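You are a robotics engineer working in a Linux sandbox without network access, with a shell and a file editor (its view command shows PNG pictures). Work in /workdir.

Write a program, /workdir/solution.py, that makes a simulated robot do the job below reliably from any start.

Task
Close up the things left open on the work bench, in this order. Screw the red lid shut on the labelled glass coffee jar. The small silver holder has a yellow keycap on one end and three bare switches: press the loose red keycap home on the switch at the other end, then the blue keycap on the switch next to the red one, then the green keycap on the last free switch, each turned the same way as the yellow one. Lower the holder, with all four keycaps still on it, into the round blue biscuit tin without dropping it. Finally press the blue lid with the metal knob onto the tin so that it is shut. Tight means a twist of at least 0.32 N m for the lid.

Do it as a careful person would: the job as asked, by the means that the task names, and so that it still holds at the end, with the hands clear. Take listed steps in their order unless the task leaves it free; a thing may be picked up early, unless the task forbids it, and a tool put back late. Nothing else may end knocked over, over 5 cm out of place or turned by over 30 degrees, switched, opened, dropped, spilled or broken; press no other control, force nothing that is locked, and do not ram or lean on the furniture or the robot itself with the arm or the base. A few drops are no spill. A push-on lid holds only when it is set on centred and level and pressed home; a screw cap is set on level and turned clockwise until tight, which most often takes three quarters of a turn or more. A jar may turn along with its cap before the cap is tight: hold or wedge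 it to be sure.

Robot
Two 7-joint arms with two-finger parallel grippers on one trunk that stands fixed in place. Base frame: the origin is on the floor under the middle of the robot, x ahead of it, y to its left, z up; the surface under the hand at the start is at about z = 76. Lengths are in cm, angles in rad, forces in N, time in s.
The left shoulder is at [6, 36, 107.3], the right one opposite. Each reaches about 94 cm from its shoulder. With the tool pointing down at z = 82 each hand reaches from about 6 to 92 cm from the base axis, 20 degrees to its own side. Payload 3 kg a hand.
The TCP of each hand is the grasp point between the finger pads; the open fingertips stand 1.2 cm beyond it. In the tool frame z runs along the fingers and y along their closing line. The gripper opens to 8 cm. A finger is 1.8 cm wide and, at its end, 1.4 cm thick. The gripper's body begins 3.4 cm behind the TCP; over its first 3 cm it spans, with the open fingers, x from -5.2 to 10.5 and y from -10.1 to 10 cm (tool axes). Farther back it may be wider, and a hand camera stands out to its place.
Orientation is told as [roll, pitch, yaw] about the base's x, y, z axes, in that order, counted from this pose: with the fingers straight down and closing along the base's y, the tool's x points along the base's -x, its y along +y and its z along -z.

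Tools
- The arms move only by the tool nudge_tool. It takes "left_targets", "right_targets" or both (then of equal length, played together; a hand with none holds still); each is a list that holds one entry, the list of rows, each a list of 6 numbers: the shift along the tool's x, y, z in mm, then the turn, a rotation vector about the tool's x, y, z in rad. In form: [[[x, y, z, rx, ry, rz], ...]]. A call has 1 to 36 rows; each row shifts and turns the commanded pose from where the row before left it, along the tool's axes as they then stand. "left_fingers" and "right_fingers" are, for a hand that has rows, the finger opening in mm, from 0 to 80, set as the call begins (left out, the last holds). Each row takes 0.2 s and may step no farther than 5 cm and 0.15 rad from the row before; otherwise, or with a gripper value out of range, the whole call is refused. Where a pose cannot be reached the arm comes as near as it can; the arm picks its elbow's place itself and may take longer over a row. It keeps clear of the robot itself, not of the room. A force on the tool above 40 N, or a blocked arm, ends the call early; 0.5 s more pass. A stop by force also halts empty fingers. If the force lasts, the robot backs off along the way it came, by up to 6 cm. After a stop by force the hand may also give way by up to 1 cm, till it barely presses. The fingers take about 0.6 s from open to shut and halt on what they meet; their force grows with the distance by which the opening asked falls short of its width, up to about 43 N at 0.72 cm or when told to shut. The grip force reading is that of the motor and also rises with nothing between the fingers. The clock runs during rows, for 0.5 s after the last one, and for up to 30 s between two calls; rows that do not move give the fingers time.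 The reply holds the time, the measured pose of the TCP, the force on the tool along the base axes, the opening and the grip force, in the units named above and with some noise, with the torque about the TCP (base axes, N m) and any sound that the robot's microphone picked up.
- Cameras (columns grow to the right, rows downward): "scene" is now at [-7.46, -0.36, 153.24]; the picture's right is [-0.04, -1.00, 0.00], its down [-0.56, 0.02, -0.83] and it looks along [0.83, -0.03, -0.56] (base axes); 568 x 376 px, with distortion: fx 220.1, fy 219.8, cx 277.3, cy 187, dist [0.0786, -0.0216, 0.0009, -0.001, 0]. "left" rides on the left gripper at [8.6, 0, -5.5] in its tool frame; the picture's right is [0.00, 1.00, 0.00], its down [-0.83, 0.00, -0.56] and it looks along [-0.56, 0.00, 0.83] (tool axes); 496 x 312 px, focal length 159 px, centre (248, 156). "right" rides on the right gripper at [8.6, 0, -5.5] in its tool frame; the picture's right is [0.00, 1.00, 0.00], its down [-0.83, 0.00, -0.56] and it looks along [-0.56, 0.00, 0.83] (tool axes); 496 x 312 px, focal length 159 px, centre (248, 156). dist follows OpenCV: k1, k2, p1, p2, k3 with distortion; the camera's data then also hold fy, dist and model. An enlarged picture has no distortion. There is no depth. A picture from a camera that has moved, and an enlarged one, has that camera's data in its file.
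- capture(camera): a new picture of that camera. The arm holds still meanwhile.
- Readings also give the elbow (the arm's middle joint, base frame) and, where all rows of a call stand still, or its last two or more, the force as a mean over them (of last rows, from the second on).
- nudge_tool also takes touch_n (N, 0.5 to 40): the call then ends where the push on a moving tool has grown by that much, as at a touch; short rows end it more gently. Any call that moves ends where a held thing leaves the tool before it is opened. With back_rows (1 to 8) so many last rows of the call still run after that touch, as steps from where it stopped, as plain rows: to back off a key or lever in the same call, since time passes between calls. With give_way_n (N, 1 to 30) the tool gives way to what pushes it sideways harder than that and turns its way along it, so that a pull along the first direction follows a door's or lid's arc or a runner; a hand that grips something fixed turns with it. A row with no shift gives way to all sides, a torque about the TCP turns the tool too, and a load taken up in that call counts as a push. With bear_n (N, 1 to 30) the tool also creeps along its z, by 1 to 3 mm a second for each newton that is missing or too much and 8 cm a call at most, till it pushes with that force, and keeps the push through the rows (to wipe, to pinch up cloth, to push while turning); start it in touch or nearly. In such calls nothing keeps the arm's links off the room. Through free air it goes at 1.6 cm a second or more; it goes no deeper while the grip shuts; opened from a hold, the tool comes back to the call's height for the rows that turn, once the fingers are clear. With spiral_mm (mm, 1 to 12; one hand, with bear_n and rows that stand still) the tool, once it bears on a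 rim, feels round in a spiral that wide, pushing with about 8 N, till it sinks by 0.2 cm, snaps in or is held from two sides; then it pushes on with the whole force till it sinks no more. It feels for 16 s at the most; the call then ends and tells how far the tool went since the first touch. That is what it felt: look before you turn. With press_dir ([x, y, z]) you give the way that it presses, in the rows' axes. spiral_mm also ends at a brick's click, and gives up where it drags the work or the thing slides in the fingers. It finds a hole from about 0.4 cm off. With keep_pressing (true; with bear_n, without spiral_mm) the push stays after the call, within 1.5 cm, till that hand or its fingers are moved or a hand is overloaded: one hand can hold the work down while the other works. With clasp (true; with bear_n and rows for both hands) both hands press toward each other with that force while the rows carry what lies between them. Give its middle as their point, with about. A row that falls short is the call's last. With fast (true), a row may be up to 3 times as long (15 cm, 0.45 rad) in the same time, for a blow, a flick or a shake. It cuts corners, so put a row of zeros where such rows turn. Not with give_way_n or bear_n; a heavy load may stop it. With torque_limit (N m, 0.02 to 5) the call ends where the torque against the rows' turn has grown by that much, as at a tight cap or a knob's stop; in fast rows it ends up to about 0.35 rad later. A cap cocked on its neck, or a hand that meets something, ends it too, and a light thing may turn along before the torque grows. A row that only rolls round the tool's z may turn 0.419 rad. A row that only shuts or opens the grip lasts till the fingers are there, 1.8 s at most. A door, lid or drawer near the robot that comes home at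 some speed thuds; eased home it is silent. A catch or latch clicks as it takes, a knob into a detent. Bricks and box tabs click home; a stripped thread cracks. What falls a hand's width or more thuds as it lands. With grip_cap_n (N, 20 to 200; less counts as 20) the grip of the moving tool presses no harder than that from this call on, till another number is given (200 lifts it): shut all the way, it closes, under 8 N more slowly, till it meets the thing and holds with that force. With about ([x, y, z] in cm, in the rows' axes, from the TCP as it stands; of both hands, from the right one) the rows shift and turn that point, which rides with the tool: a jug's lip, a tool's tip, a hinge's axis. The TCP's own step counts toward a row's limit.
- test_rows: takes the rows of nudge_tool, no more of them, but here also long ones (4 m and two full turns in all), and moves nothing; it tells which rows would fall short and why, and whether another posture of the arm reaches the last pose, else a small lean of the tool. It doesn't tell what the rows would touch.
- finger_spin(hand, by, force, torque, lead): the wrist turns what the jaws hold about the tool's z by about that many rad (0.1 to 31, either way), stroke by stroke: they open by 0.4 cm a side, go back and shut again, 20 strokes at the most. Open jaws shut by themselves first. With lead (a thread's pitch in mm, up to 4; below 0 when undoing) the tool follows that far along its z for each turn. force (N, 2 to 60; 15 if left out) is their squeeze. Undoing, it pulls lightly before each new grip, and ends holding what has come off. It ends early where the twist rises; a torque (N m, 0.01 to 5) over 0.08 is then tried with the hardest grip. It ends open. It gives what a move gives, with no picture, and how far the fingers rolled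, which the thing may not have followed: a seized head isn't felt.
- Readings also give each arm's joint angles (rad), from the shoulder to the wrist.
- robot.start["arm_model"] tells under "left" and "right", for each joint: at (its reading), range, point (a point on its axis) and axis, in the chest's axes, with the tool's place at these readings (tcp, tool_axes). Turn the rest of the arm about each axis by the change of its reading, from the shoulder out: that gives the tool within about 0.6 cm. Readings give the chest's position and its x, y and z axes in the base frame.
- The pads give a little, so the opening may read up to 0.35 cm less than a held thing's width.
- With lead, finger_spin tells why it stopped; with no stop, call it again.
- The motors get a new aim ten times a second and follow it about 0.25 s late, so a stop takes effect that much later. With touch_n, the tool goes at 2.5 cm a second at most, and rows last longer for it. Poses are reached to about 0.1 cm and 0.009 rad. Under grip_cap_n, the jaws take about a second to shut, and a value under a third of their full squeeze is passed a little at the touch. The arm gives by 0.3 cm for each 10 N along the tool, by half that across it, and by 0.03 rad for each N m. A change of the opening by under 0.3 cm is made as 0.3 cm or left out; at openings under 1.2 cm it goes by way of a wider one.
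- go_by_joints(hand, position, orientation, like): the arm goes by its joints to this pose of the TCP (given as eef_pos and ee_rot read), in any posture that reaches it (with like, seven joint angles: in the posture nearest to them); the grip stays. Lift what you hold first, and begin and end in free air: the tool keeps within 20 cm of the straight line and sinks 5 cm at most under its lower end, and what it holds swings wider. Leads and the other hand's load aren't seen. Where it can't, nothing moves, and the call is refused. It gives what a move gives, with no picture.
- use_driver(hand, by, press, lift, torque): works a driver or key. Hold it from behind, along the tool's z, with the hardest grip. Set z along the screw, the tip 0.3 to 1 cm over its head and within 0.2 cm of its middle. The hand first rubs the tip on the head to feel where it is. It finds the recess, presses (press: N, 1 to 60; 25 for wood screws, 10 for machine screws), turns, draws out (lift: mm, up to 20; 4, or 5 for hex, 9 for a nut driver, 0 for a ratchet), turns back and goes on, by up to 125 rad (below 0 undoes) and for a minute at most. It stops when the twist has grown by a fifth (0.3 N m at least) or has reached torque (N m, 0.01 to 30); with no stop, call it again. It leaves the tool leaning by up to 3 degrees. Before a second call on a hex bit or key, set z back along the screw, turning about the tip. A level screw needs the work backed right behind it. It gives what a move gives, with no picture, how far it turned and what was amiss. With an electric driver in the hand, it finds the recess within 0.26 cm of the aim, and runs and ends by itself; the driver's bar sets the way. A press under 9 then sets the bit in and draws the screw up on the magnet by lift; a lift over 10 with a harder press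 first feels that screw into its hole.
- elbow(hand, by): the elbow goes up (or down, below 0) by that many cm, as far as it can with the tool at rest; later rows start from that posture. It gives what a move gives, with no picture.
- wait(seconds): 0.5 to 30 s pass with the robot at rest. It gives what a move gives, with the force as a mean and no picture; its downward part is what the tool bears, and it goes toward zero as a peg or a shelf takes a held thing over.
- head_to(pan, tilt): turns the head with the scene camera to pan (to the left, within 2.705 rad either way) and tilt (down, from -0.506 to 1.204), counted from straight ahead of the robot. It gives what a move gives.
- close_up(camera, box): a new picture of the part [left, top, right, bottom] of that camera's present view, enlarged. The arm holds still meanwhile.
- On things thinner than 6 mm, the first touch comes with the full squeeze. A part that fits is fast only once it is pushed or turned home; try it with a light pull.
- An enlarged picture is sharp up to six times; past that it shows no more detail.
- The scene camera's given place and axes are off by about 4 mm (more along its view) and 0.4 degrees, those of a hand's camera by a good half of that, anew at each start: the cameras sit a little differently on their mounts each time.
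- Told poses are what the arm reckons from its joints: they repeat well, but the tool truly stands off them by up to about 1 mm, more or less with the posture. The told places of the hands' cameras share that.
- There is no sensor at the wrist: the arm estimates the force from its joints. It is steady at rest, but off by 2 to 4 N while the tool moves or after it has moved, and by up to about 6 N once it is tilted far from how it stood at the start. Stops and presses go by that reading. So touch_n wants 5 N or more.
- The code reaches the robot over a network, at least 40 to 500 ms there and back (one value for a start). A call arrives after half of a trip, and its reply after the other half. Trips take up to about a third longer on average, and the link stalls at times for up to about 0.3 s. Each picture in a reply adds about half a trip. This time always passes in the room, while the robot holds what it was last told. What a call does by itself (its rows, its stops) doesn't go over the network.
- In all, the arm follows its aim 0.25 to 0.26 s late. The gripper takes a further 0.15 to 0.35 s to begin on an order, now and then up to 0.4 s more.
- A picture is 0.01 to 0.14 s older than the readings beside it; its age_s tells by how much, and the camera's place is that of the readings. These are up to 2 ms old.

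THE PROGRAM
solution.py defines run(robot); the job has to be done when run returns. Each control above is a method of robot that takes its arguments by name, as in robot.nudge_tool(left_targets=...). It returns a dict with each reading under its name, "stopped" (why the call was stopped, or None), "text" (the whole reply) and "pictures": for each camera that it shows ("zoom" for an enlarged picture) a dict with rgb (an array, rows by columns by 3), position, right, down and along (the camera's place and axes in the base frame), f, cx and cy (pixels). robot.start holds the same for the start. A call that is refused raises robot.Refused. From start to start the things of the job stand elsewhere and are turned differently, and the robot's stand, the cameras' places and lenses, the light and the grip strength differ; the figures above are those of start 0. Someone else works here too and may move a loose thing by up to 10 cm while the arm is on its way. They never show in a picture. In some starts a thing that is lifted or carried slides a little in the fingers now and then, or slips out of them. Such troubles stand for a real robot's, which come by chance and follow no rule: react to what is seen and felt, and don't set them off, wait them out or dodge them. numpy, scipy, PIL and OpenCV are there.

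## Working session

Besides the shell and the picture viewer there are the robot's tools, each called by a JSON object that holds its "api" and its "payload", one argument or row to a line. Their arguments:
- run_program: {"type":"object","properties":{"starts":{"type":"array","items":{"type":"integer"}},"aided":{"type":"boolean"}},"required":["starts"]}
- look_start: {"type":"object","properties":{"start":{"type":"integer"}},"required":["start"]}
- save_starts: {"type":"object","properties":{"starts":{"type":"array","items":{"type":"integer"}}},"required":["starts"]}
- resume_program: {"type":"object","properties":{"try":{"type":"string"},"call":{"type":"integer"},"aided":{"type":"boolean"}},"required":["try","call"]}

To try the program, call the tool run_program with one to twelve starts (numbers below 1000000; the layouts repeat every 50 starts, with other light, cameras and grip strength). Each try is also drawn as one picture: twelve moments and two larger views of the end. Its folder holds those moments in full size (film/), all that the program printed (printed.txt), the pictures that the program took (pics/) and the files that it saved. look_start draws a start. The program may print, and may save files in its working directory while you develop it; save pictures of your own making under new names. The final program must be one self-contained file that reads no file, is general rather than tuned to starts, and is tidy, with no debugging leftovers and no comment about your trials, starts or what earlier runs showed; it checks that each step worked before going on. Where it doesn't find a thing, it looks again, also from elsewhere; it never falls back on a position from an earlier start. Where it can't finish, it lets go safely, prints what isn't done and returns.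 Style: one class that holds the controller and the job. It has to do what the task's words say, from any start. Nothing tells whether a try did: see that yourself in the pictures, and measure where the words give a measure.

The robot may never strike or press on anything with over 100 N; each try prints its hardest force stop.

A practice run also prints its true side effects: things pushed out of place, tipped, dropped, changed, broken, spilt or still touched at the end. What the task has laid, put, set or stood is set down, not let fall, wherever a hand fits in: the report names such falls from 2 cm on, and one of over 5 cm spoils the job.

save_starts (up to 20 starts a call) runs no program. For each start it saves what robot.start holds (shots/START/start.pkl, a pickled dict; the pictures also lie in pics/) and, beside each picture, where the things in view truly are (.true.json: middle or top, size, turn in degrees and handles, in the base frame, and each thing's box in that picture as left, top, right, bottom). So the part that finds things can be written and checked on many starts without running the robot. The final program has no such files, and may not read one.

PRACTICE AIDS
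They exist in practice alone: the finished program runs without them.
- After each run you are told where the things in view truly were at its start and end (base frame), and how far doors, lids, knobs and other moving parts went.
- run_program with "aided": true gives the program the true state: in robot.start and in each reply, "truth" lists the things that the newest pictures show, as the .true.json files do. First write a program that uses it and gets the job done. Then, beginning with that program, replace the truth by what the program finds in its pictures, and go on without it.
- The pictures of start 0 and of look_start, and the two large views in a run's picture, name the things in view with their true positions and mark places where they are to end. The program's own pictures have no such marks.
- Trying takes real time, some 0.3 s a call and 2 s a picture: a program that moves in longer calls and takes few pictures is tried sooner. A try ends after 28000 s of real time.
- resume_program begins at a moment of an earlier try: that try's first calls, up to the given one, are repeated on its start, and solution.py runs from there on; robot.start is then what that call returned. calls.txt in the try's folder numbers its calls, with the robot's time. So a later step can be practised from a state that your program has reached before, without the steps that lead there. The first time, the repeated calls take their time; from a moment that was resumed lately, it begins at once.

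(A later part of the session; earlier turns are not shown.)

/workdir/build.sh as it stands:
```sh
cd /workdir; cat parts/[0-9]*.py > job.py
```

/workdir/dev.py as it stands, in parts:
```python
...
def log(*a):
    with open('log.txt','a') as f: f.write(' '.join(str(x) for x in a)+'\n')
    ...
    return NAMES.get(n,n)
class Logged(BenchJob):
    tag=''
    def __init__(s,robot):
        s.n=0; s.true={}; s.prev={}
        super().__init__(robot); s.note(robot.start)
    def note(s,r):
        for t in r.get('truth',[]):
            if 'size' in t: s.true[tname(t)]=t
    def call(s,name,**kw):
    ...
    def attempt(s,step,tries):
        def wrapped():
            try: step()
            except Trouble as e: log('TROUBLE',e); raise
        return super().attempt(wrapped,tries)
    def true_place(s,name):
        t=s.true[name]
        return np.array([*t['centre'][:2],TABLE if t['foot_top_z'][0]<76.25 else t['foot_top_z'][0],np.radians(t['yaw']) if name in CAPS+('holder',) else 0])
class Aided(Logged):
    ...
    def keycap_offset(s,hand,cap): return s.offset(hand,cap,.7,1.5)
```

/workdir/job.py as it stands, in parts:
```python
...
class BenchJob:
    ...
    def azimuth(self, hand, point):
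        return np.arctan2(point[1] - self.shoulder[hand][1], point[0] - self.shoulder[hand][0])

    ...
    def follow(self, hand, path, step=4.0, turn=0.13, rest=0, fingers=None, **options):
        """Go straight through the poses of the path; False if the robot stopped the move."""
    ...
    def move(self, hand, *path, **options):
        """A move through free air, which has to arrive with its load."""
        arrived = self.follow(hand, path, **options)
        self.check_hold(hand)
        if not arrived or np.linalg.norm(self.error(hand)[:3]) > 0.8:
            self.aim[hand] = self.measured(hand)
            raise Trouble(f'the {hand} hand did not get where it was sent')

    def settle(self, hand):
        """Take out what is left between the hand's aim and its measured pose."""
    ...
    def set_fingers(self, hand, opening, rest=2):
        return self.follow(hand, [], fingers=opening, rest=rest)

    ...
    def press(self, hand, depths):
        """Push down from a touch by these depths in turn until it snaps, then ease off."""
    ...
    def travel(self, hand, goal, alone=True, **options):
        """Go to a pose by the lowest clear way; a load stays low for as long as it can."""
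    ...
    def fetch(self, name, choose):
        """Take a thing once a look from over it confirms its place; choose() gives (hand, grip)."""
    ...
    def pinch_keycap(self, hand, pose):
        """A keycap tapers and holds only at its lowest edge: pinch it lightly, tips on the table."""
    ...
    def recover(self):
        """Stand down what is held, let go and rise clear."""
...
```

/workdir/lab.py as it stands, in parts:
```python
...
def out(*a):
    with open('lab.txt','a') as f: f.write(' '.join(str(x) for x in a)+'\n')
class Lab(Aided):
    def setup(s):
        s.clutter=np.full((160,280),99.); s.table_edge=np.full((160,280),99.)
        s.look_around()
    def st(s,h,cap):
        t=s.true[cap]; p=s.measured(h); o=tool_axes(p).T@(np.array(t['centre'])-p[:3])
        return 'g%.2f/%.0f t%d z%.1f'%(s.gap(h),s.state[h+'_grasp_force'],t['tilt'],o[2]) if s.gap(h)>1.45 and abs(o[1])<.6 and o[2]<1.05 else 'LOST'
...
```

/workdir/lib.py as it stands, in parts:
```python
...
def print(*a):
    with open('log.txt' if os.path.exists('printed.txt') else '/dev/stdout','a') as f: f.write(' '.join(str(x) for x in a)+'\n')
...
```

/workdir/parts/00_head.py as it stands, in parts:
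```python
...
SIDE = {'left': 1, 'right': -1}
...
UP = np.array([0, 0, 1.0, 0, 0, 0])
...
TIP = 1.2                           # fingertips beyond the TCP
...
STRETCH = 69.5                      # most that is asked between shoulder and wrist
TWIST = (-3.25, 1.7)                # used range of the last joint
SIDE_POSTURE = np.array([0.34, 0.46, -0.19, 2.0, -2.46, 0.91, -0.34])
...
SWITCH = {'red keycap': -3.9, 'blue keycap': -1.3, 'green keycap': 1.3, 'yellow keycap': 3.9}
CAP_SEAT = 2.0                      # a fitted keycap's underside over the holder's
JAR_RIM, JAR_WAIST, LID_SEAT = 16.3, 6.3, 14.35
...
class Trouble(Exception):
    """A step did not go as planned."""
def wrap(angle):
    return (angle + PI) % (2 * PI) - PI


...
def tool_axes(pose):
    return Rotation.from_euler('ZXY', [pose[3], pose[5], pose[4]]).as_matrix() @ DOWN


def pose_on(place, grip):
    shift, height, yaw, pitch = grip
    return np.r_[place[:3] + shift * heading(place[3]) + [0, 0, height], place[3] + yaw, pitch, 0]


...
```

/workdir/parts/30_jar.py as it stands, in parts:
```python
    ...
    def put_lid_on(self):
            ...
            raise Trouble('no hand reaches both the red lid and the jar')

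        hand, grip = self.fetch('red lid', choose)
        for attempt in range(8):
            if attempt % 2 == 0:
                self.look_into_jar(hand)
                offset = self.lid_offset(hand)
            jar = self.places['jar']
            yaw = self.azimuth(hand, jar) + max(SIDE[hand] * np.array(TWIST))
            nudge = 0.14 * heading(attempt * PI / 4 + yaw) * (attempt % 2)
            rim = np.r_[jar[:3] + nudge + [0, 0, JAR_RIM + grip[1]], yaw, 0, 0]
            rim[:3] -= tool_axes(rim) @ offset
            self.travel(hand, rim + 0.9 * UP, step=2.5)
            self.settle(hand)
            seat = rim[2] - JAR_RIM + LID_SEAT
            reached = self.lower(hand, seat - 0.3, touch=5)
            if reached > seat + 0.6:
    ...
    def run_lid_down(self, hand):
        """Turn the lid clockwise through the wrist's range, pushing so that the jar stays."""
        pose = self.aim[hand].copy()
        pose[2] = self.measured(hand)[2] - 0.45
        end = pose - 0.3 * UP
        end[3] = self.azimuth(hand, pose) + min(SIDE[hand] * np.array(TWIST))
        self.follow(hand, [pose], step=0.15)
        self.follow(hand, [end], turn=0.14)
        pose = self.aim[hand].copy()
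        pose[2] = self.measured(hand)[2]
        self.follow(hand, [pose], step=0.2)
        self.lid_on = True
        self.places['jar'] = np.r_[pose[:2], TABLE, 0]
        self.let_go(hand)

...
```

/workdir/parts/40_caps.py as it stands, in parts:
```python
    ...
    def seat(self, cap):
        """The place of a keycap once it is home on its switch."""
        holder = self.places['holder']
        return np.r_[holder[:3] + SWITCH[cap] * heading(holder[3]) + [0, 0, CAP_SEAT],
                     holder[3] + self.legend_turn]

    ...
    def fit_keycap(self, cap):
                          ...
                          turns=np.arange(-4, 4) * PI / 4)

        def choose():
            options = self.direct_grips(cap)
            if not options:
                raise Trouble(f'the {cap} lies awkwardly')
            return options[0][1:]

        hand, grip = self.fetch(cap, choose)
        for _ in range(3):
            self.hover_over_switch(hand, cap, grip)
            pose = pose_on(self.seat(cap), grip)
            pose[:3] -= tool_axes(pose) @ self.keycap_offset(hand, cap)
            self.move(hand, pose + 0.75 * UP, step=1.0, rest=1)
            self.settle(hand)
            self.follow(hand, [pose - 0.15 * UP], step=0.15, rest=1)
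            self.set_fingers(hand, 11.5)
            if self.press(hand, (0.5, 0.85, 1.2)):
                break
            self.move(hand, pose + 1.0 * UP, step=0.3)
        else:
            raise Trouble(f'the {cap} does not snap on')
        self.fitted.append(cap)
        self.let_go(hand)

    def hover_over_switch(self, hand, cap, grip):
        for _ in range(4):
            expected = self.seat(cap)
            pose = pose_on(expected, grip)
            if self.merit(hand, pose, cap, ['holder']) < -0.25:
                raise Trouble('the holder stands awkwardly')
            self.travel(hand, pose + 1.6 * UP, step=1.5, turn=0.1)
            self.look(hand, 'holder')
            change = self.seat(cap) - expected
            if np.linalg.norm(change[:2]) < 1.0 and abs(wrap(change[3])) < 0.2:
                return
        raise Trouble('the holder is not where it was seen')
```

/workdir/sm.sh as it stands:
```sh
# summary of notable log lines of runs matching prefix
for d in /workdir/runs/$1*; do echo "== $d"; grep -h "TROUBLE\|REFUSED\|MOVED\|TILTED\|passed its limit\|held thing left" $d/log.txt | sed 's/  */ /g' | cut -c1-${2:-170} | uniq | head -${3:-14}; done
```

{"api": "run_program", "payload": {
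  "starts": [1,2,5,6,7,9],
  "aided": true
}}

```text
start 1: the program ran to its end; ended at 399 s after 228 calls; force stops 1, the hardest at 40 N; side effects: none; picture: runs/028_start1/film.png
truly, at the start (base frame, cm): coffee jar middle [54.3, 52.3, 84.1], turned -140.0 degrees; keycap holder middle [68.3, 6.3, 77.0], turned -161.0 degrees; biscuit tin middle [70.0, -17.0, 80.2], turned -90.0 degrees; lid middle [49.0, 24.0, 77.3], turned -90.0 degrees; blue keycap middle [61.0, 20.0, 76.5], turned 0.0 degrees; lid middle [50.5, -6.0, 77.7], turned -90.0 degrees; red keycap middle [69.0, 20.0, 76.5], turned 0.0 degrees; cell tester middle [75.0, 34.0, 77.8], turned -90.0 degrees; yellow keycap middle [64.6, 5.0, 78.5], turned -161.0 degrees; green keycap middle [69.0, 0.0, 76.5], turned 0.0 degrees; charger switch middle [77.0, 46.6, 78.9], turned to 10.0 degrees (shut 10.0, open -10.0); spare direction pad middle [58.1, -47.1, 80.3], slid to -0.0 (shut 0.0, open 0.2); spare blue thumb stick middle [57.2, -49.0, 81.1], turned to 0.0 degrees (shut 0.0, open 22.0)
truly, at the end (base frame, cm): coffee jar middle [54.3, 52.4, 84.1], turned 178.0 degrees; keycap holder middle [69.4, -13.0, 77.4], turned -1.0 degrees; biscuit tin middle [70.0, -17.1, 80.2], turned -90.0 degrees; lid middle [54.3, 52.4, 91.3], turned 75.0 degrees; cross screwdriver middle [45.0, -55.0, 77.5], turned -90.0 degrees; spare direction pad middle [58.1, -47.1, 80.3], slid to -0.0 (shut 0.0, open 0.2); spare orange thumb stick middle [57.2, -54.7, 81.1], turned to 0.0 degrees (shut 0.0, open 22.0); game controller middle [55.9, -52.0, 78.2], turned -90.0 degrees
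truly, parts that move: charger switch turns from 10 (shut) to -10 (open) degrees: 10 at the start, 10 to 10 on the way, 10 at the end; spare direction pad slides from 0 (shut) to 2 (open) mm: -0 at the start, -0 to -0 on the way, -0 at the end; spare blue thumb stick turns from 0 (shut) to 22 (open) degrees: 0 at the start, 0 to 0 on the way, 0 at the end; spare orange thumb stick turns from 0 (shut) to 22 (open) degrees: 0 at the start, 0 to 0 on the way, 0 at the end; kitchen scale tare button slides from 0 (shut) to 2 (open) mm: -0 at the start, -0 to -0 on the way, -0 at the end; test button slides from 0 (shut) to 2 (open) mm: -0 at the start, -0 to -0 on the way, -0 at the end; spare back bumper slides from 0 (shut) to 1 (open) mm: -0 at the start, -0 to -0 on the way, -0 at the end; left dock contact slides from 0 (shut) to 2 (open) mm: -0 at the start, -0 to -0 on the way, -0 at the end
done: finding the things
done: screwing the jar shut
done: fitting the red keycap
done: fitting the blue keycap
done: fitting the green keycap
done: lowering the holder into the tin
done: shutting the tin
done: standing the jar back

start 2: the program ran to its end; ended at 630 s after 405 calls; force stops 0; side effects: none; picture: runs/028_start2/film.png
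truly, at the start (base frame, cm): coffee jar middle [55.0, 48.7, 84.1], turned 70.0 degrees; keycap holder middle [67.5, 8.6, 77.0], turned -169.0 degrees; biscuit tin middle [70.0, -17.0, 80.2], turned -90.0 degrees; lid middle [49.0, 24.0, 77.3], turned -90.0 degrees; blue keycap middle [61.0, 20.0, 76.5], turned 0.0 degrees; red keycap middle [69.0, 20.0, 76.5], turned 0.0 degrees; test button middle [75.0, 36.2, 78.1], slid to -0.0 (shut 0.0, open 0.2); lid middle [50.5, -6.0, 77.7], turned -90.0 degrees; cell tester middle [75.0, 34.0, 77.8], turned -90.0 degrees; yellow keycap middle [63.7, 7.9, 78.5], turned -169.0 degrees; notebook middle [98.8, -19.1, 127.6], turned -93.0 degrees; charger switch middle [77.0, 46.6, 78.9], turned to 10.0 degrees (shut 10.0, open -10.0); spare direction pad middle [58.1, -47.1, 80.3], slid to -0.0 (shut 0.0, open 0.2); green keycap middle [69.0, 0.0, 76.5], turned 0.0 degrees; spare blue thumb stick middle [57.2, -48.9, 81.1], turned to 0.0 degrees (shut 0.0, open 22.0)
truly, at the end (base frame, cm): coffee jar middle [55.1, 48.7, 84.1], turned 23.0 degrees; keycap holder middle [67.2, 8.2, 77.0], turned -168.0 degrees; biscuit tin middle [70.0, -17.0, 80.2], turned -90.0 degrees; lid middle [55.1, 48.7, 91.3], turned 64.0 degrees; cross screwdriver middle [45.0, -55.0, 77.5], turned -90.0 degrees; game controller middle [55.9, -52.0, 78.2], turned -90.0 degrees
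truly, parts that move: test button slides from 0 (shut) to 2 (open) mm: -0 at the start, -0 to -0 on the way, -0 at the end; charger switch turns from 10 (shut) to -10 (open) degrees: 10 at the start, 10 to 10 on the way, 10 at the end; spare direction pad slides from 0 (shut) to 2 (open) mm: -0 at the start, -0 to -0 on the way, -0 at the end; spare blue thumb stick turns from 0 (shut) to 22 (open) degrees: 0 at the start, 0 to 0 on the way, 0 at the end; spare orange thumb stick turns from 0 (shut) to 22 (open) degrees: 0 at the start, 0 to 0 on the way, 0 at the end; kitchen scale tare button slides from 0 (shut) to 2 (open) mm: -0 at the start, -0 to -0 on the way, -0 at the end; spare back bumper slides from 0 (shut) to 1 (open) mm: -0 at the start, -0 to -0 on the way, -0 at the end; spare next bumper slides from 0 (shut) to 1 (open) mm: -0 at the start, -0 to -0 on the way, -0 at the end
done: finding the things
done: screwing the jar shut
done: fitting the red keycap
done: fitting the blue keycap
trouble: the green keycap does not snap on
trouble: the green keycap does not snap on
trouble: the green keycap slipped
trouble: no way to move the green keycap to a better place
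trouble: no way to move the green keycap to a better place
trouble: no way to move the green keycap to a better place
trouble: no way to move the green keycap to a better place
trouble: no way to move the green keycap to a better place
trouble: no way to move the green keycap to a better place
trouble: no way to move the green keycap to a better place
trouble: no way to move the green keycap to a better place
trouble: no way to move the green keycap to a better place
not done: fitting the green keycap
not done: lowering the holder into the tin
not done: shutting the tin
not done: standing the jar back

start 5: the program ran to its end; ended at 2117 s after 1639 calls; force stops 7, the hardest at 40 N; side effects: keycap green tipped; coffee jar was pushed out of place; picture: runs/028_start5/film.png
truly, at the start (base frame, cm): coffee jar middle [55.4, 28.8, 84.1], turned 157.0 degrees; keycap holder middle [63.9, 9.9, 77.0], turned 173.0 degrees; biscuit tin middle [65.0, -17.0, 80.2], turned -90.0 degrees; lid middle [44.0, 24.0, 77.3], turned -90.0 degrees; blue keycap middle [56.0, 20.0, 76.5], turned 0.0 degrees; red keycap middle [64.0, 20.0, 76.5], turned 0.0 degrees; yellow keycap middle [60.0, 10.4, 78.5], turned 173.0 degrees; test button middle [70.0, 36.2, 78.1], slid to -0.0 (shut 0.0, open 0.2); cell tester middle [70.0, 34.0, 77.8], turned -90.0 degrees; lid middle [45.5, -6.0, 77.7], turned -90.0 degrees; green keycap middle [64.0, 0.0, 76.5], turned 0.0 degrees; controller dock middle [84.0, -26.0, 78.1], turned -90.0 degrees; spare direction pad middle [53.1, -47.1, 80.3], slid to -0.0 (shut 0.0, open 0.2); charger switch middle [72.0, 46.6, 78.9], turned to 10.0 degrees (shut 10.0, open -10.0); spare back bumper middle [55.5, -48.0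, 79.8], slid to -0.0 (shut 0.0, open 0.1); notebook middle [93.8, -19.1, 127.6], turned -93.0 degrees
truly, at the end (base frame, cm): coffee jar middle [57.0, 34.6, 84.1], turned 123.0 degrees; keycap holder middle [63.7, 10.0, 77.0], turned 172.0 degrees; biscuit tin middle [65.0, -17.0, 80.2], turned -90.0 degrees; lid middle [57.0, 34.6, 91.3], turned 55.0 degrees; spare orange thumb stick middle [52.2, -54.6, 81.1], turned to 0.0 degrees (shut 0.0, open 22.0); cross screwdriver middle [40.0, -55.0, 77.5], turned -90.0 degrees; game controller middle [50.9, -52.0, 78.2], turned -90.0 degrees
truly, parts that move: test button slides from 0 (shut) to 2 (open) mm: -0 at the start, -0 to -0 on the way, -0 at the end; spare direction pad slides from 0 (shut) to 2 (open) mm: -0 at the start, -0 to -0 on the way, -0 at the end; charger switch turns from 10 (shut) to -10 (open) degrees: 10 at the start, 10 to 10 on the way, 10 at the end; spare back bumper slides from 0 (shut) to 1 (open) mm: -0 at the start, -0 to -0 on the way, -0 at the end; spare blue thumb stick turns from 0 (shut) to 22 (open) degrees: 0 at the start, 0 to 0 on the way, 0 at the end; spare orange thumb stick turns from 0 (shut) to 22 (open) degrees: 0 at the start, 0 to 0 on the way, 0 at the end; spare brake trigger slides from 0 (shut) to 4 (open) mm: -0 at the start, -0 to -0 on the way, -0 at the end; spare next bumper slides from 0 (shut) to 1 (open) mm: -0 at the start, -0 to -0 on the way, -0 at the end
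done: finding the things
done: screwing the jar shut
trouble: the red keycap does not snap on
done: fitting the red keycap
done: fitting the blue keycap
trouble: the green keycap does not snap on
trouble: the green keycap slipped
trouble: the green keycap cannot be taken
trouble: the green keycap cannot be taken
trouble: the green keycap cannot be taken
trouble: the green keycap cannot be taken
trouble: the green keycap cannot be taken
trouble: the green keycap cannot be taken
trouble: the green keycap cannot be taken
trouble: the green keycap cannot be taken
trouble: the green keycap cannot be taken
trouble: the green keycap cannot be taken
not done: fitting the green keycap
not done: lowering the holder into the tin
not done: shutting the tin
not done: standing the jar back

start 6: the program ran to its end; ended at 910 s after 601 calls; force stops 0; side effects: none; picture: runs/028_start6/film.png
truly, at the start (base frame, cm): coffee jar middle [48.4, 26.8, 84.1], turned 121.0 degrees; keycap holder middle [72.1, -1.0, 77.0], turned 27.0 degrees; biscuit tin middle [70.0, -27.0, 80.2], turned -90.0 degrees; lid middle [50.5, -16.0, 77.7], turned -90.0 degrees; green keycap middle [69.0, -10.0, 76.5], turned 0.0 degrees; lid middle [49.0, 14.0, 77.3], turned -90.0 degrees; microfibre cloth middle [95.9, 27.4, 127.0], its own corners [[82.4, 44.3, 122.8], [82.9, 12.1, 122.3], [111.2, 11.1, 127.4], [111.4, 43.5, 127.3]], 94% lying open; blue keycap middle [61.0, 10.0, 76.5], turned 0.0 degrees; red keycap middle [69.0, 10.0, 76.5], turned 0.0 degrees; cell tester middle [75.0, 24.0, 77.8], turned -90.0 degrees; yellow keycap middle [75.6, 0.7, 78.5], turned 27.0 degrees; charger switch middle [77.0, 36.6, 78.9], turned to 10.0 degrees (shut 10.0, open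 -10.0)
truly, at the end (base frame, cm): coffee jar middle [48.6, 26.9, 84.1], turned 85.0 degrees; keycap holder middle [72.3, -1.6, 77.0], turned 28.0 degrees; biscuit tin middle [70.0, -27.0, 80.2], turned -90.0 degrees; lid middle [48.6, 26.9, 91.3], turned -177.0 degrees; cross screwdriver middle [45.0, -65.0, 77.5], turned -90.0 degrees; game controller middle [55.9, -62.0, 78.2], turned -90.0 degrees; lid middle [50.5, -16.0, 77.7], turned -90.0 degrees
truly, parts that move: charger switch turns from 10 (shut) to -10 (open) degrees: 10 at the start, 10 to 10 on the way, 10 at the end; spare blue thumb stick turns from 0 (shut) to 22 (open) degrees: 0 at the start, 0 to 0 on the way, 0 at the end; spare direction pad slides from 0 (shut) to 2 (open) mm: -0 at the start, -0 to -0 on the way, -0 at the end; spare orange thumb stick turns from 0 (shut) to 22 (open) degrees: 0 at the start, 0 to 0 on the way, 0 at the end; test button slides from 0 (shut) to 2 (open) mm: -0 at the start, -0 to -0 on the way, -0 at the end; tester bay spring slides from 0 (shut) to 3 (open) mm: -0 at the start, -0 to -0 on the way, -0 at the end; spare back bumper slides from 0 (shut) to 1 (open) mm: -0 at the start, -0 to -0 on the way, -0 at the end; spare next bumper slides from 0 (shut) to 1 (open) mm: -0 at the start, -0 to -0 on the way, -0 at the end
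done: finding the things
done: screwing the jar shut
trouble: the red keycap does not snap on
trouble: the red keycap does not snap on
done: fitting the red keycap
trouble: the right hand did not get where it was sent
trouble: the blue keycap does not snap on
trouble: the blue keycap does not snap on
trouble: the blue keycap does not snap on
trouble: the blue keycap does not snap on
trouble: the blue keycap does not snap on
trouble: the blue keycap slipped
trouble: no way to move the blue keycap to a better place
trouble: no way to move the blue keycap to a better place
trouble: no way to move the blue keycap to a better place
trouble: no way to move the blue keycap to a better place
trouble: no way to move the blue keycap to a better place
not done: fitting the blue keycap
not done: fitting the green keycap
not done: lowering the holder into the tin
not done: shutting the tin
not done: standing the jar back

start 7: the program ran to its end; ended at 489 s after 297 calls; force stops 0; side effects: none; picture: runs/028_start7/film.png
truly, at the start (base frame, cm): coffee jar middle [47.5, 34.6, 84.1], turned -177.0 degrees; keycap holder middle [64.6, 8.1, 77.0], turned 27.0 degrees; biscuit tin middle [70.0, -22.0, 80.2], turned -90.0 degrees; lid middle [49.0, 19.0, 77.3], turned -90.0 degrees; blue keycap middle [61.0, 15.0, 76.5], turned 0.0 degrees; spare direction pad middle [58.1, -52.1, 80.3], slid to -0.0 (shut 0.0, open 0.2); lid middle [50.5, -11.0, 77.7], turned -90.0 degrees; yellow keycap middle [68.1, 9.9, 78.5], turned 27.0 degrees; spare back bumper middle [60.5, -53.0, 79.8], slid to -0.0 (shut 0.0, open 0.1); spare blue thumb stick middle [57.2, -54.0, 81.1], turned to 0.0 degrees (shut 0.0, open 22.0); red keycap middle [69.0, 15.0,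 76.5], turned 0.0 degrees; green keycap middle [69.0, -5.0, 76.5], turned 0.0 degrees; controller dock middle [89.0, -31.0, 78.1], turned -90.0 degrees; game controller middle [55.9, -57.0, 78.2], turned -90.0 degrees; kitchen scale middle [77.0, -52.0, 76.9], turned -90.0 degrees; spare orange thumb stick middle [57.2, -59.7, 81.1], turned to 0.0 degrees (shut 0.0, open 22.0)
truly, at the end (base frame, cm): coffee jar middle [47.7, 34.4, 84.1], turned 142.0 degrees; keycap holder middle [69.4, -18.1, 77.4], turned 179.0 degrees; biscuit tin middle [70.1, -22.3, 80.2], turned -90.0 degrees; lid middle [47.7, 34.4, 91.3], turned 10.0 degrees; cross screwdriver middle [45.0, -60.0, 77.5], turned -90.0 degrees; game controller middle [55.9, -57.0, 78.2], turned -90.0 degrees
truly, parts that move: spare direction pad slides from 0 (shut) to 2 (open) mm: -0 at the start, -0 to -0 on the way, -0 at the end; spare back bumper slides from 0 (shut) to 1 (open) mm: -0 at the start, -0 to -0 on the way, -0 at the end; spare blue thumb stick turns from 0 (shut) to 22 (open) degrees: 0 at the start, 0 to 0 on the way, 0 at the end; spare orange thumb stick turns from 0 (shut) to 22 (open) degrees: 0 at the start, 0 to 0 on the way, 0 at the end; spare next bumper slides from 0 (shut) to 1 (open) mm: -0 at the start, -0 to -0 on the way, -0 at the end; test button slides from 0 (shut) to 2 (open) mm: -0 at the start, -0 to -0 on the way, -0 at the end; charger switch turns from 10 (shut) to -10 (open) degrees: 10 at the start, 10 to 10 on the way, 10 at the end; kitchen scale tare button slides from 0 (shut) to 2 (open) mm: -0 at the start, -0 to -0 on the way, -0 at the end
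done: finding the things
done: screwing the jar shut
done: fitting the red keycap
trouble: the blue keycap does not snap on
done: fitting the blue keycap
done: fitting the green keycap
done: lowering the holder into the tin
done: shutting the tin
done: standing the jar back

start 9: the program ran to its end; ended at 769 s after 622 calls; force stops 0; side effects: none; picture: runs/028_start9/film.png
truly, at the start (base frame, cm): coffee jar middle [63.4, 38.5, 84.1], turned 48.0 degrees; keycap holder middle [69.1, 3.8, 77.0], turned 20.0 degrees; biscuit tin middle [70.0, -27.0, 80.2], turned -90.0 degrees; lid middle [49.0, 14.0, 77.3], turned -90.0 degrees; blue keycap middle [61.0, 10.0, 76.5], turned 0.0 degrees; red keycap middle [69.0, 10.0, 76.5], turned 0.0 degrees; lid middle [50.5, -16.0, 77.7], turned -90.0 degrees; cell tester middle [75.0, 24.0, 77.8], turned -90.0 degrees; yellow keycap middle [72.8, 5.1, 78.5], turned 20.0 degrees; charger switch middle [77.0, 36.6, 78.9], turned to 10.0 degrees (shut 10.0, open -10.0); green keycap middle [69.0, -10.0, 76.5], turned 0.0 degrees
truly, at the end (base frame, cm): coffee jar middle [63.4, 38.6, 84.1], turned 14.0 degrees; keycap holder middle [68.0, 3.5, 77.0], turned 20.0 degrees; biscuit tin middle [70.0, -27.0, 80.2], turned -90.0 degrees; lid middle [63.4, 38.6, 91.3], turned 66.0 degrees; spare blue thumb stick middle [57.2, -59.0, 81.1], turned to 0.0 degrees (shut 0.0, open 22.0); cross screwdriver middle [45.0, -65.0, 77.5], turned -90.0 degrees; game controller middle [55.9, -62.0, 78.2], turned -90.0 degrees; lid middle [50.5, -16.0, 77.7], turned -90.0 degrees
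truly, parts that move: charger switch turns from 10 (shut) to -10 (open) degrees: 10 at the start, 10 to 10 on the way, 10 at the end; spare blue thumb stick turns from 0 (shut) to 22 (open) degrees: 0 at the start, 0 to 0 on the way, 0 at the end; spare direction pad slides from 0 (shut) to 2 (open) mm: -0 at the start, -0 to -0 on the way, -0 at the end; spare back bumper slides from 0 (shut) to 1 (open) mm: -0 at the start, -0 to -0 on the way, -0 at the end; spare orange thumb stick turns from 0 (shut) to 22 (open) degrees: 0 at the start, 0 to 0 on the way, 0 at the end; test button slides from 0 (shut) to 2 (open) mm: -0 at the start, -0 to -0 on the way, -0 at the end; tester bay spring slides from 0 (shut) to 3 (open) mm: -0 at the start, -0 to -0 on the way, -0 at the end; spare next bumper slides from 0 (shut) to 1 (open) mm: -0 at the start, -0 to -0 on the way, -0 at the end
done: finding the things
done: screwing the jar shut
trouble: the red keycap does not snap on
trouble: the red keycap does not snap on
done: fitting the red keycap
trouble: the blue keycap does not snap on
trouble: the blue keycap does not snap on
trouble: the blue keycap does not snap on
trouble: the blue keycap does not snap on
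done: fitting the blue keycap
trouble: no way to move the green keycap to a better place
trouble: no way to move the green keycap to a better place
trouble: no way to move the green keycap to a better place
trouble: no way to move the green keycap to a better place
trouble: no way to move the green keycap to a better place
trouble: no way to move the green keycap to a better place
trouble: no way to move the green keycap to a better place
trouble: no way to move the green keycap to a better place
trouble: no way to move the green keycap to a better place
trouble: no way to move the green keycap to a better place
trouble: no way to move the green keycap to a better place
trouble: no way to move the green keycap to a better place
not done: fitting the green keycap
not done: lowering the holder into the tin
not done: shutting the tin
not done: standing the jar back
```

```bash
cd /workdir && sh sm.sh 028
```

```text
== /workdir/runs/028_start1
132 234.3 l press<fit_keycap<_run_code [69.82 6.65 78.79 -2.83 0.01 0. ] F [1.9, -1.4, -0.2] Tz 0.08 g 1.61 17.3 ([69.9, 6.6, 78.4], 0) ['heard: snap', 'stopped in row 4 
== /workdir/runs/028_start2
REFUSED go_by_joints it found no way there; nothing moved
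TROUBLE the green keycap does not snap on
TROUBLE the green keycap slipped
TROUBLE no way to move the green keycap to a better place
== /workdir/runs/028_start5
TROUBLE the red keycap does not snap on
TROUBLE the green keycap does not snap on
354 557.5 r set_fingers<pinch_keycap<take [63.74 1.63 77.31 2.35 -0. -0. ] F [-0.6, 2.6, 0.6] Tz -0.07 g 1.62 6.8 ['stopped in row 1 (right hand): the force on the tool p
TROUBLE the green keycap slipped
TILTED green keycap {'name': 'green keycap', 'centre': [64.5, 2.1, 76.8], 'size': [1.7, 1.7, 1.0], 'yaw': -46.0, 'tilt': 101, 'foot_top_z': [75.8, 77.7]}
403 626.9 r set_fingers<pinch_keycap<take [64.52 2.12 77.21 2.34 0. 0. ] F [-1.0, 0.1, 1.0] Tz 0.1 g 1.44 0.0 ['stopped in row 1 (right hand): the force on the tool passe
468 699.4 r set_fingers<pinch_keycap<take [64.6 2.09 77.22 2.34 0. 0. ] F [-2.2, 0.6, -0.1] Tz -0.04 g 1.44 0.0 ['stopped in row 1 (right hand): the force on the tool pas
TROUBLE the green keycap cannot be taken
TILTED green keycap {'name': 'green keycap', 'centre': [64.5, 2.1, 76.8], 'size': [1.7, 1.7, 1.0], 'yaw': -46.0, 'tilt': 101, 'foot_top_z': [75.8, 77.7]}
532 780.8 r set_fingers<pinch_keycap<take [64.51 2.05 77.22 2.33 0. 0. ] F [-0.5, 0.5, 1.0] Tz 0.03 g 1.44 0.1 ['stopped in row 1 (right hand): the force on the tool pass
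TROUBLE the green keycap cannot be taken
TILTED green keycap {'name': 'green keycap', 'centre': [64.5, 2.1, 76.8], 'size': [1.7, 1.7, 1.0], 'yaw': -46.0, 'tilt': 101, 'foot_top_z': [75.8, 77.7]}
689 969.0 r set_fingers<pinch_keycap<take [64.49 2.1 77.21 2.34 0. 0. ] F [-0.1, 0.7, 2.2] Tz -0.03 g 1.44 0.0 ['stopped in row 1 (right hand): the force on the tool pass
TROUBLE the green keycap cannot be taken
== /workdir/runs/028_start6
TROUBLE the red keycap does not snap on
252 409.3 r pinch_keycap<take<fetch [61.07 9.98 78.18 0. -0. 0. ] F [-1.2, -1.0, 3.7] Tz 0.0 g 1.41 0.1 ['stopped in row 5 (right hand): the held thing left the tool; the
TROUBLE the right hand did not get where it was sent
TROUBLE the blue keycap does not snap on
583 897.0 r travel<hover_over_switch<fit_keycap [71.17 -2.17 80.81 0.49 0. 0. ] F [-0.5, 1.2, 0.2] Tz -0.07 g 1.37 0.1 ([71.1, -2.2, 78.6], 0) ['stopped in row 15 (right 
TROUBLE the blue keycap slipped
TROUBLE no way to move the blue keycap to a better place
== /workdir/runs/028_start7
TROUBLE the blue keycap does not snap on
== /workdir/runs/028_start9
TROUBLE the red keycap does not snap on
TROUBLE the blue keycap does not snap on
TROUBLE no way to move the green keycap to a better place
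```

```bash
cd /workdir && cat > sn.py <<'E'
import sys,re,glob
# per press attempt: in-hand offset/tilt, forces and depths, snap
for d in sorted(glob.glob('runs/'+sys.argv[1]+'*')):
    print('==',d)
    cur=None
    for l in open(d+'/log.txt'):
        l=re.sub(' +',' ',l).replace('[ ','[')
        if 'in hand' in l:
            if cur and 'z' in cur: print(cur)
            cur=l.strip()[8:]
        elif cur and (' press<fit' in l or 'set_fingers<fit_keycap' in l):
            p=re.search(r'\[([^\]]*)\] F \[([^\]]*)\].* g (\S+) (\S+) \(\[([^\]]*)\], (\d+)',l)
            if p: cur+=' |z%s F%.0f g%.0f c%s t%s%s'%(p[1].split()[2],float(p[2].split(',')[2]),float(p[4]),p[5].split(',')[2],p[6],' SNAP' if 'snap' in l else '')
    print(cur)
E
python sn.py 028 | cut -c1-210 | awk '/==/{n=0} n++<12'
```

```text
== runs/028_start1
[0.1 -0.01 0.57] tilt 2 |z79.18 F4 g16 c 78.6 t2 |z79.03 F7 g16 c 78.5 t2 SNAP |z79.03 F2 g16 c 78.5 t2
[0.03 0. 0.56] tilt 8 |z79.11 F2 g17 c 78.6 t8 |z78.98 F8 g17 c 78.4 t8 |z78.97 F12 g17 c 78.4 t8 |z78.79 F-0 g17 c 78.4 t0 SNAP |z78.83 F3 g17 c 78.5 t0
[0.13 0. 0.52] tilt 8 |z79.15 F2 g17 c 78.6 t8 |z79.04 F7 g17 c 78.5 t8 |z78.95 F12 g16 c 78.4 t8 |z78.76 F14 g17 c 78.4 t0 SNAP |z78.79 F3 g17 c 78.5 t0
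== runs/028_start2
[0.02 -0.02 0.81] tilt 7 |z79.28 F3 g18 c 78.6 t0 |z79.26 F8 g18 c 78.5 t0 |z79.17 F14 g18 c 78.4 t0 SNAP |z79.17 F2 g18 c 78.5 t0
[0.12 -0.02 0.72] tilt 0 |z79.11 F2 g18 c 78.6 t0 |z79.09 F10 g18 c 78.5 t1 |z78.95 F16 g18 c 78.5 t0 SNAP |z78.95 F3 g18 c 78.5 t0
[0.02 0.06 0.73] tilt 8 |z79.23 F8 g18 c 78.5 t8 |z79.08 F8 g18 c 78.4 t7 |z79.05 F14 g18 c 78.4 t7 |z78.96 F18 g18 c 78.3 t6 |z79.02 F3 g18 c 78.4 t7
[0.06 0.09 0.63] tilt 7 |z79.18 F5 g19 c 78.6 t7 |z79.1 F8 g18 c 78.5 t6 |z78.96 F11 g18 c 78.4 t6 |z78.93 F16 g18 c 78.3 t6 |z79.04 F0 g18 c 78.4 t6
[0.06 0.09 0.59] tilt 6 |z79.2 F4 g19 c 78.6 t7 |z79.11 F8 g18 c 78.5 t6 |z78.98 F11 g19 c 78.4 t6 |z78.94 F18 g18 c 78.3 t6 |z79.03 F4 g19 c 78.4 t6
[0.01 0.15 0.7 ] tilt 7 |z79.23 F6 g18 c 78.6 t7 |z79.07 F10 g18 c 78.4 t6 |z79.05 F15 g19 c 78.4 t6 |z78.97 F20 g18 c 78.3 t6 |z79.08 F3 g18 c 78.4 t6
[0.08 0.13 0.6 ] tilt 6 |z79.19 F5 g19 c 78.6 t6 |z79.05 F8 g19 c 78.4 t6 |z79. F13 g18 c 78.4 t6 |z78.93 F19 g18 c 78.3 t6 |z79. F2 g18 c 78.4 t7
[0.04 0.12 0.56] tilt 7 |z79.15 F3 g19 c 78.6 t7 |z78.97 F6 g18 c 78.4 t6 |z78.94 F11 g18 c 78.4 t6 |z78.91 F17 g18 c 78.3 t6 |z78.99 F6 g18 c 78.4 t7
== runs/028_start5
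[0.05 0.05 0.71] tilt 8 |z79.23 F4 g20 c 78.6 t8 |z79.1 F8 g20 c 78.4 t7 |z79.07 F13 g21 c 78.4 t7 |z79.01 F18 g20 c 78.3 t6 |z79.09 F2 g20 c 78.4 t7
[-0.04 0.08 0.66] tilt 7 |z79.2 F5 g20 c 78.6 t7 |z79.07 F8 g21 c 78.4 t6 |z79.02 F13 g20 c 78.4 t6 |z79.01 F18 g20 c 78.4 t6 |z79.08 F3 g20 c 78.4 t7
[0.01 0.03 0.69] tilt 7 |z79.23 F4 g20 c 78.6 t7 |z79.19 F9 g20 c 78.5 t7 |z79.04 F13 g20 c 78.4 t6 |z78.99 F18 g20 c 78.4 t6 |z79.08 F4 g20 c 78.4 t7
[0.05 -0.06 0.64] tilt 5 |z79.26 F4 g20 c 78.6 t6 |z79.22 F8 g20 c 78.5 t6 |z79.11 F13 g20 c 78.4 t5 |z78.85 F14 g20 c 78.4 t0 SNAP |z78.94 F3 g20 c 78.4 t0
[-0.02 0.08 0.61] tilt 9 |z79.19 F5 g20 c 78.6 t9 |z79.04 F8 g20 c 78.4 t8 |z79.01 F14 g20 c 78.4 t8 |z78.92 F19 g21 c 78.3 t5 |z79.01 F3 g20 c 78.4 t6
[0.04 0.04 0.57] tilt 6 |z79.18 F3 g21 c 78.6 t6 |z78.98 F7 g20 c 78.4 t6 |z78.96 F12 g21 c 78.4 t5 |z78.92 F18 g20 c 78.3 t5 |z79. F4 g20 c 78.4 t6
[-0.01 -0. 0.61] tilt 6 |z79.18 F3 g20 c 78.6 t6 |z78.98 F6 g20 c 78.4 t6 |z78.96 F12 g21 c 78.4 t6 |z78.84 F18 g21 c 78.3 t1 SNAP |z78.92 F5 g21 c 78.4 t1
[0. 0.03 0.6 ] tilt 7 |z79.21 F4 g20 c 78.6 t7 |z79.07 F7 g20 c 78.4 t7 |z79.02 F11 g21 c 78.4 t6 |z79.01 F16 g20 c 78.4 t6 |z79.06 F3 g20 c 78.4 t7
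[-0.01 0.03 0.66] tilt 7 |z79.21 F3 g21 c 78.6 t7 |z79.05 F6 g20 c 78.4 t7 |z79.04 F11 g21 c 78.4 t6 |z79.02 F16 g20 c 78.4 t6 |z79.07 F3 g20 c 78.4 t7
[-0.02 0.01 0.7 ] tilt 7 |z79.2 F3 g20 c 78.6 t7 |z79.06 F7 g20 c 78.4 t7 |z79.01 F11 g20 c 78.4 t6 |z79. F16 g20 c 78.4 t6 |z79.07 F3 g20 c 78.4 t7
== runs/028_start6
[0.09 -0.08 0.59] tilt 10 |z79.16 F3 g21 c 78.6 t9 |z79.03 F6 g21 c 78.4 t9 |z78.99 F10 g21 c 78.4 t9 |z78.96 F15 g21 c 78.4 t9 |z79.02 F2 g21 c 78.5 t10
[0.05 -0.04 0.58] tilt 10 |z79.14 F3 g21 c 78.6 t9 |z79.01 F8 g21 c 78.4 t9 |z79. F12 g21 c 78.4 t9 |z78.97 F17 g21 c 78.4 t9 |z79.03 F4 g21 c 78.5 t9
[0.04 -0.1 0.55] tilt 9 |z79.15 F4 g21 c 78.6 t9 |z79.01 F7 g21 c 78.4 t9 |z78.96 F11 g21 c 78.4 t9 |z78.93 F16 g21 c 78.4 t9 |z79.03 F3 g20 c 78.4 t9
[0.06 -0.03 0.67] tilt 8 |z79.23 F5 g21 c 78.6 t8 |z79.06 F8 g21 c 78.4 t7 |z79.03 F12 g21 c 78.4 t7 |z79. F18 g21 c 78.4 t7 |z79.08 F3 g21 c 78.4 t7
[0.04 -0.07 0.63] tilt 8 |z79.2 F5 g21 c 78.6 t8 |z79.09 F8 g21 c 78.4 t8 |z79.04 F12 g21 c 78.4 t7 |z79.02 F17 g22 c 78.4 t7 |z79.09 F2 g21 c 78.4 t8
[0.02 -0.07 0.67] tilt 8 |z79.2 F4 g21 c 78.6 t8 |z79.08 F7 g21 c 78.4 t8 |z79.03 F11 g21 c 78.4 t7 |z79. F16 g21 c 78.4 t7 |z79.08 F4 g21 c 78.4 t8
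[-0.07 0.03 0.64] tilt 8 |z79.21 F4 g20 c 78.6 t7 |z79.16 F9 g21 c 78.5 t7 |z79.07 F13 g21 c 78.4 t7 |z79.03 F19 g21 c 78.4 t7 |z79.09 F4 g21 c 78.4 t7
[0.03 0.01 0.63] tilt 7 |z79.19 F6 g21 c 78.6 t7 |z79.07 F9 g21 c 78.4 t7 |z79.07 F15 g21 c 78.4 t7 |z78.82 F16 g21 c 78.3 t1 |z78.86 F4 g21 c 78.4 t1
[0.03 0.03 0.47] tilt 1 |z79.04 F1 g22 c 78.6 t1 |z79.03 F8 g22 c 78.5 t1 |z78.92 F12 g21 c 78.5 t1 SNAP |z78.93 F1 g21 c 78.5 t1
[0.03 -0.18 0.76] tilt 8 |z79.24 F5 g21 c 78.6 t8 |z79.21 F9 g21 c 78.5 t8 |z79.1 F13 g22 c 78.4 t7 |z79.1 F18 g21 c 78.4 t7 |z79.16 F2 g21 c 78.5 t8
[0.03 -0.03 0.68] tilt 8 |z79.24 F5 g21 c 78.6 t8 |z79.14 F7 g21 c 78.4 t7 |z79.08 F12 g21 c 78.4 t7 |z79.05 F18 g21 c 78.4 t7 |z79.12 F3 g21 c 78.4 t7
== runs/028_start7
[0.01 0.01 0.63] tilt 8 |z79.18 F3 g21 c 78.6 t8 |z79.08 F8 g21 c 78.4 t8 |z79.05 F14 g21 c 78.4 t8 |z78.79 F15 g21 c 78.4 t0 SNAP |z78.87 F3 g21 c 78.4 t0
[-0.03 -0.06 0.71] tilt 6 |z79.25 F4 g22 c 78.6 t6 |z79.06 F5 g22 c 78.4 t6 |z79.06 F11 g22 c 78.4 t6 |z79.04 F16 g22 c 78.4 t6 |z79.09 F1 g22 c 78.4 t7
[0.01 -0.02 0.68] tilt 7 |z79.23 F4 g22 c 78.6 t7 |z79.08 F6 g22 c 78.4 t6 |z79.04 F11 g22 c 78.4 t6 |z79.01 F16 g22 c 78.4 t6 |z79.08 F1 g22 c 78.4 t7
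[0.03 -0.03 0.68] tilt 7 |z79.24 F2 g22 c 78.6 t7 |z79.18 F6 g22 c 78.5 t6 |z79.06 F11 g22 c 78.4 t6 |z79.03 F17 g22 c 78.4 t6 |z79.07 F2 g22 c 78.4 t6
[-0.04 -0.03 0.58] tilt 7 |z79.2 F-0 g21 c 78.6 t7 |z79.05 F6 g21 c 78.4 t7 |z79.04 F14 g21 c 78.4 t7 |z78.8 F16 g22 c 78.4 t0 SNAP |z78.87 F3 g22 c 78.4 t0
[0. -0.07 0.8 ] tilt 7 |z79.28 F6 g22 c 78.6 t0 |z79.27 F10 g21 c 78.5 t0 |z79.16 F16 g22 c 78.5 t0 SNAP |z79.16 F4 g21 c 78.5 t0
== runs/028_start9
[0.04 -0.12 0.57] tilt 10 |z79.16 F2 g24 c 78.6 t9 |z79. F6 g24 c 78.4 t9 |z78.97 F11 g24 c 78.4 t9 |z78.95 F16 g24 c 78.4 t9 |z79.03 F2 g24 c 78.5 t9
[-0.05 -0.03 0.57] tilt 9 |z79.16 F3 g24 c 78.6 t9 |z79.06 F8 g24 c 78.5 t9 |z78.97 F12 g24 c 78.4 t9 |z78.94 F18 g24 c 78.4 t9 |z79.02 F3 g24 c 78.4 t9
[-0.12 -0.06 0.53] tilt 9 |z79.14 F3 g24 c 78.6 t9 |z79.06 F8 g24 c 78.5 t9 |z78.97 F11 g24 c 78.4 t9 |z78.94 F17 g24 c 78.4 t8 |z79. F4 g24 c 78.4 t9
[-0.12 -0.11 0.82] tilt 11 |z79.35 F8 g24 c 78.5 t9 |z79.25 F7 g24 c 78.4 t8 |z79.2 F12 g24 c 78.4 t8 |z79.18 F17 g24 c 78.4 t8 |z79.26 F2 g24 c 78.4 t9
[-0.04 -0.12 0.88] tilt 9 |z79.35 F7 g24 c 78.5 t8 |z79.23 F8 g24 c 78.4 t8 |z79.2 F14 g24 c 78.4 t8 |z79.19 F20 g24 c 78.4 t8 |z79.27 F4 g24 c 78.4 t8
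[-0.11 -0.11 0.79] tilt 8 |z79.36 F7 g24 c 78.5 t9 |z79.24 F8 g25 c 78.4 t9 |z79.22 F12 g24 c 78.4 t8 |z79.18 F17 g24 c 78.4 t8 |z79.23 F4 g25 c 78.4 t9
[0.03 -0.15 0.88] tilt 7 |z79.24 F2 g25 c 78.6 t10 |z79.18 F7 g24 c 78.5 t10 |z79.11 F12 g24 c 78.4 t9 |z79. F16 g23 c 78.4 t6 |z79.06 F1 g24 c 78.4 t6
[0.13 0.04 0.6 ] tilt 6 |z79.18 F3 g24 c 78.6 t6 |z79.06 F7 g24 c 78.4 t6 |z79.02 F13 g24 c 78.4 t6 |z78.89 F17 g24 c 78.4 t1 SNAP |z78.97 F3 g24 c 78.4 t0
[0.06 -0.05 0.63] tilt 6 |z79.28 F4 g24 c 78.6 t7 |z79.21 F7 g24 c 78.5 t7 |z79.13 F12 g24 c 78.4 t7 |z79.11 F17 g24 c 78.4 t7 |z79.17 F2 g24 c 78.4 t7
[0.1 0.03 0.74] tilt 7 |z79.26 F5 g24 c 78.6 t7 |z79.14 F6 g25 c 78.4 t7 |z79.13 F14 g24 c 78.4 t7 |z79.08 F18 g24 c 78.4 t6 |z79.13 F2 g24 c 78.4 t6
[0.06 0.01 0.69] tilt 6 |z79.26 F3 g24 c 78.6 t6 |z79.21 F7 g24 c 78.5 t6 |z79.09 F13 g24 c 78.4 t6 |z78.85 F15 g25 c 78.3 t1 |z78.9 F2 g25 c 78.4 t2
```

```bash
cd /workdir && python - <<'E'
def sub(f,a,b,n=1):
    s=open(f).read(); assert a in s,(f,a); open(f,'w').write(s.replace(a,b,n))
s=open('parts/40_caps.py').read()
a=s.index('        hand, grip = self.fetch(cap, choose)'); b=s.index('    def hover_over_switch(')
s=s[:a]+'''        hand, grip = self.fetch(cap, choose)
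        self.hover_over_switch(hand, cap, grip)
        pose = pose_on(self.seat(cap), grip)
        pose[:3] -= tool_axes(pose) @ self.keycap_offset(hand, cap)
        self.move(hand, pose + 0.75 * UP, step=1.0, rest=1)
        self.settle(hand)
        self.follow(hand, [pose - 0.25 * UP], step=0.15, rest=1)
        self.held[hand], self.places[cap] = None, self.seat(cap)
        self.set_fingers(hand, 26, rest=3)
        self.press_keycap(hand, cap, grip)

    def press_keycap(self, hand, cap, grip):
        """Press a keycap that lies loose on its switch home with the shut fingers."""
        pose = pose_on(self.seat(cap), grip) + CAP_HEIGHT * UP
        self.move(hand, np.r_[self.aim[hand][:2], pose[2] + 0.8, self.aim[hand][3:]], step=1.0)
        self.move(hand, pose + 0.8 * UP, fingers=0, rest=4)
        self.follow(hand, [pose - 0.1 * UP], step=0.15, rest=1)
        home = self.press(hand, (0.5, 0.8, 1.1))
        self.move(hand, pose + 2.5 * UP, step=1.0)
        if not home:
            raise Trouble(f'the {cap} does not snap on')
        self.fitted.append(cap)
        del self.places[cap]

'''+s[b:]
open('parts/40_caps.py','w').write(s)
sub('parts/00_head.py',"CAP_SEAT = 2.0                      # a fitted keycap's underside over the holder's","CAP_SEAT, CAP_HEIGHT = 2.0, 0.95    # a fitted keycap's underside over the holder's; its height")
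sub('parts/00_head.py',"TWIST = (-3.25, 1.7) ","TWIST = (-3.4, 2.0)  ")
sub('parts/30_jar.py',"yaw = self.azimuth(hand, jar) + max(SIDE[hand] * np.array(TWIST))","yaw = self.azimuth(hand, jar) + max(SIDE[hand] * np.array(TWIST)) - 0.3")
sub('parts/30_jar.py',"end[3] = self.azimuth(hand, pose) + min(SIDE[hand] * np.array(TWIST))","end[3] = self.azimuth(hand, pose) + min(SIDE[hand] * np.array(TWIST)) + 0.2")
sub('dev.py','''        return super().attempt(wrapped,tries)''','''        return super().attempt(wrapped,min(tries,4))''')
s=open('dev.py').read()
s=s.replace("class Logged(BenchJob):","def quiet(*a):\n    log('PRINT',*a)\n    if a[0]!='done:': builtins.print(*a)\njob.print=quiet\nclass Logged(BenchJob):")
open('dev.py','w').write(s)
s=open('lab.py').read()
s+='''
    def skew(s,h,cap,off):
        s.places[cap]=s.true_place(cap)
        if s.true[cap]['tilt']>8: return False
        pl=s.places[cap].copy(); y0=pl[3]
        off=-off if y0>0 else off
        grip=(0,TIP,off,0); pose=pose_on(pl,grip)
        s.travel(h,pose+2*UP,fingers=30)
        s.move(h,pose+.35*UP,step=.8); s.settle(h); s.pinch_keycap(h,pose)
        r=[s.st(h,cap),'dyaw%.0f'%np.degrees(wrap(np.radians(s.true[cap]['yaw'])-pose[3]))]
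        a=s.aim[h].copy(); s.follow(h,[a],rest=15); r.append(s.st(h,cap))
        out(cap[0],'%.2f'%abs(off),'|'.join(r))
        s.follow(h,[pose] if r[-1]!='LOST' else [],step=.2); s.set_fingers(h,30,rest=3); s.move(h,s.aim[h]+1.5*UP)
        return True
'''
open('lab.py','w').write(s)
E
sh build.sh; cp solution.py sol_aided.py; cat > solution.py <<'E'
import sys; sys.path.insert(0,'/workdir')
from lab import *
def run(robot):
    s=Lab(robot); s.setup()
    for rep in range(4):
        for off in (.2,.3,.4,.5,.6):
            try: s.skew('left','blue keycap',off)
            except Trouble as e: out('trouble',e); s.recover()
E
```

```text
(no output)
```

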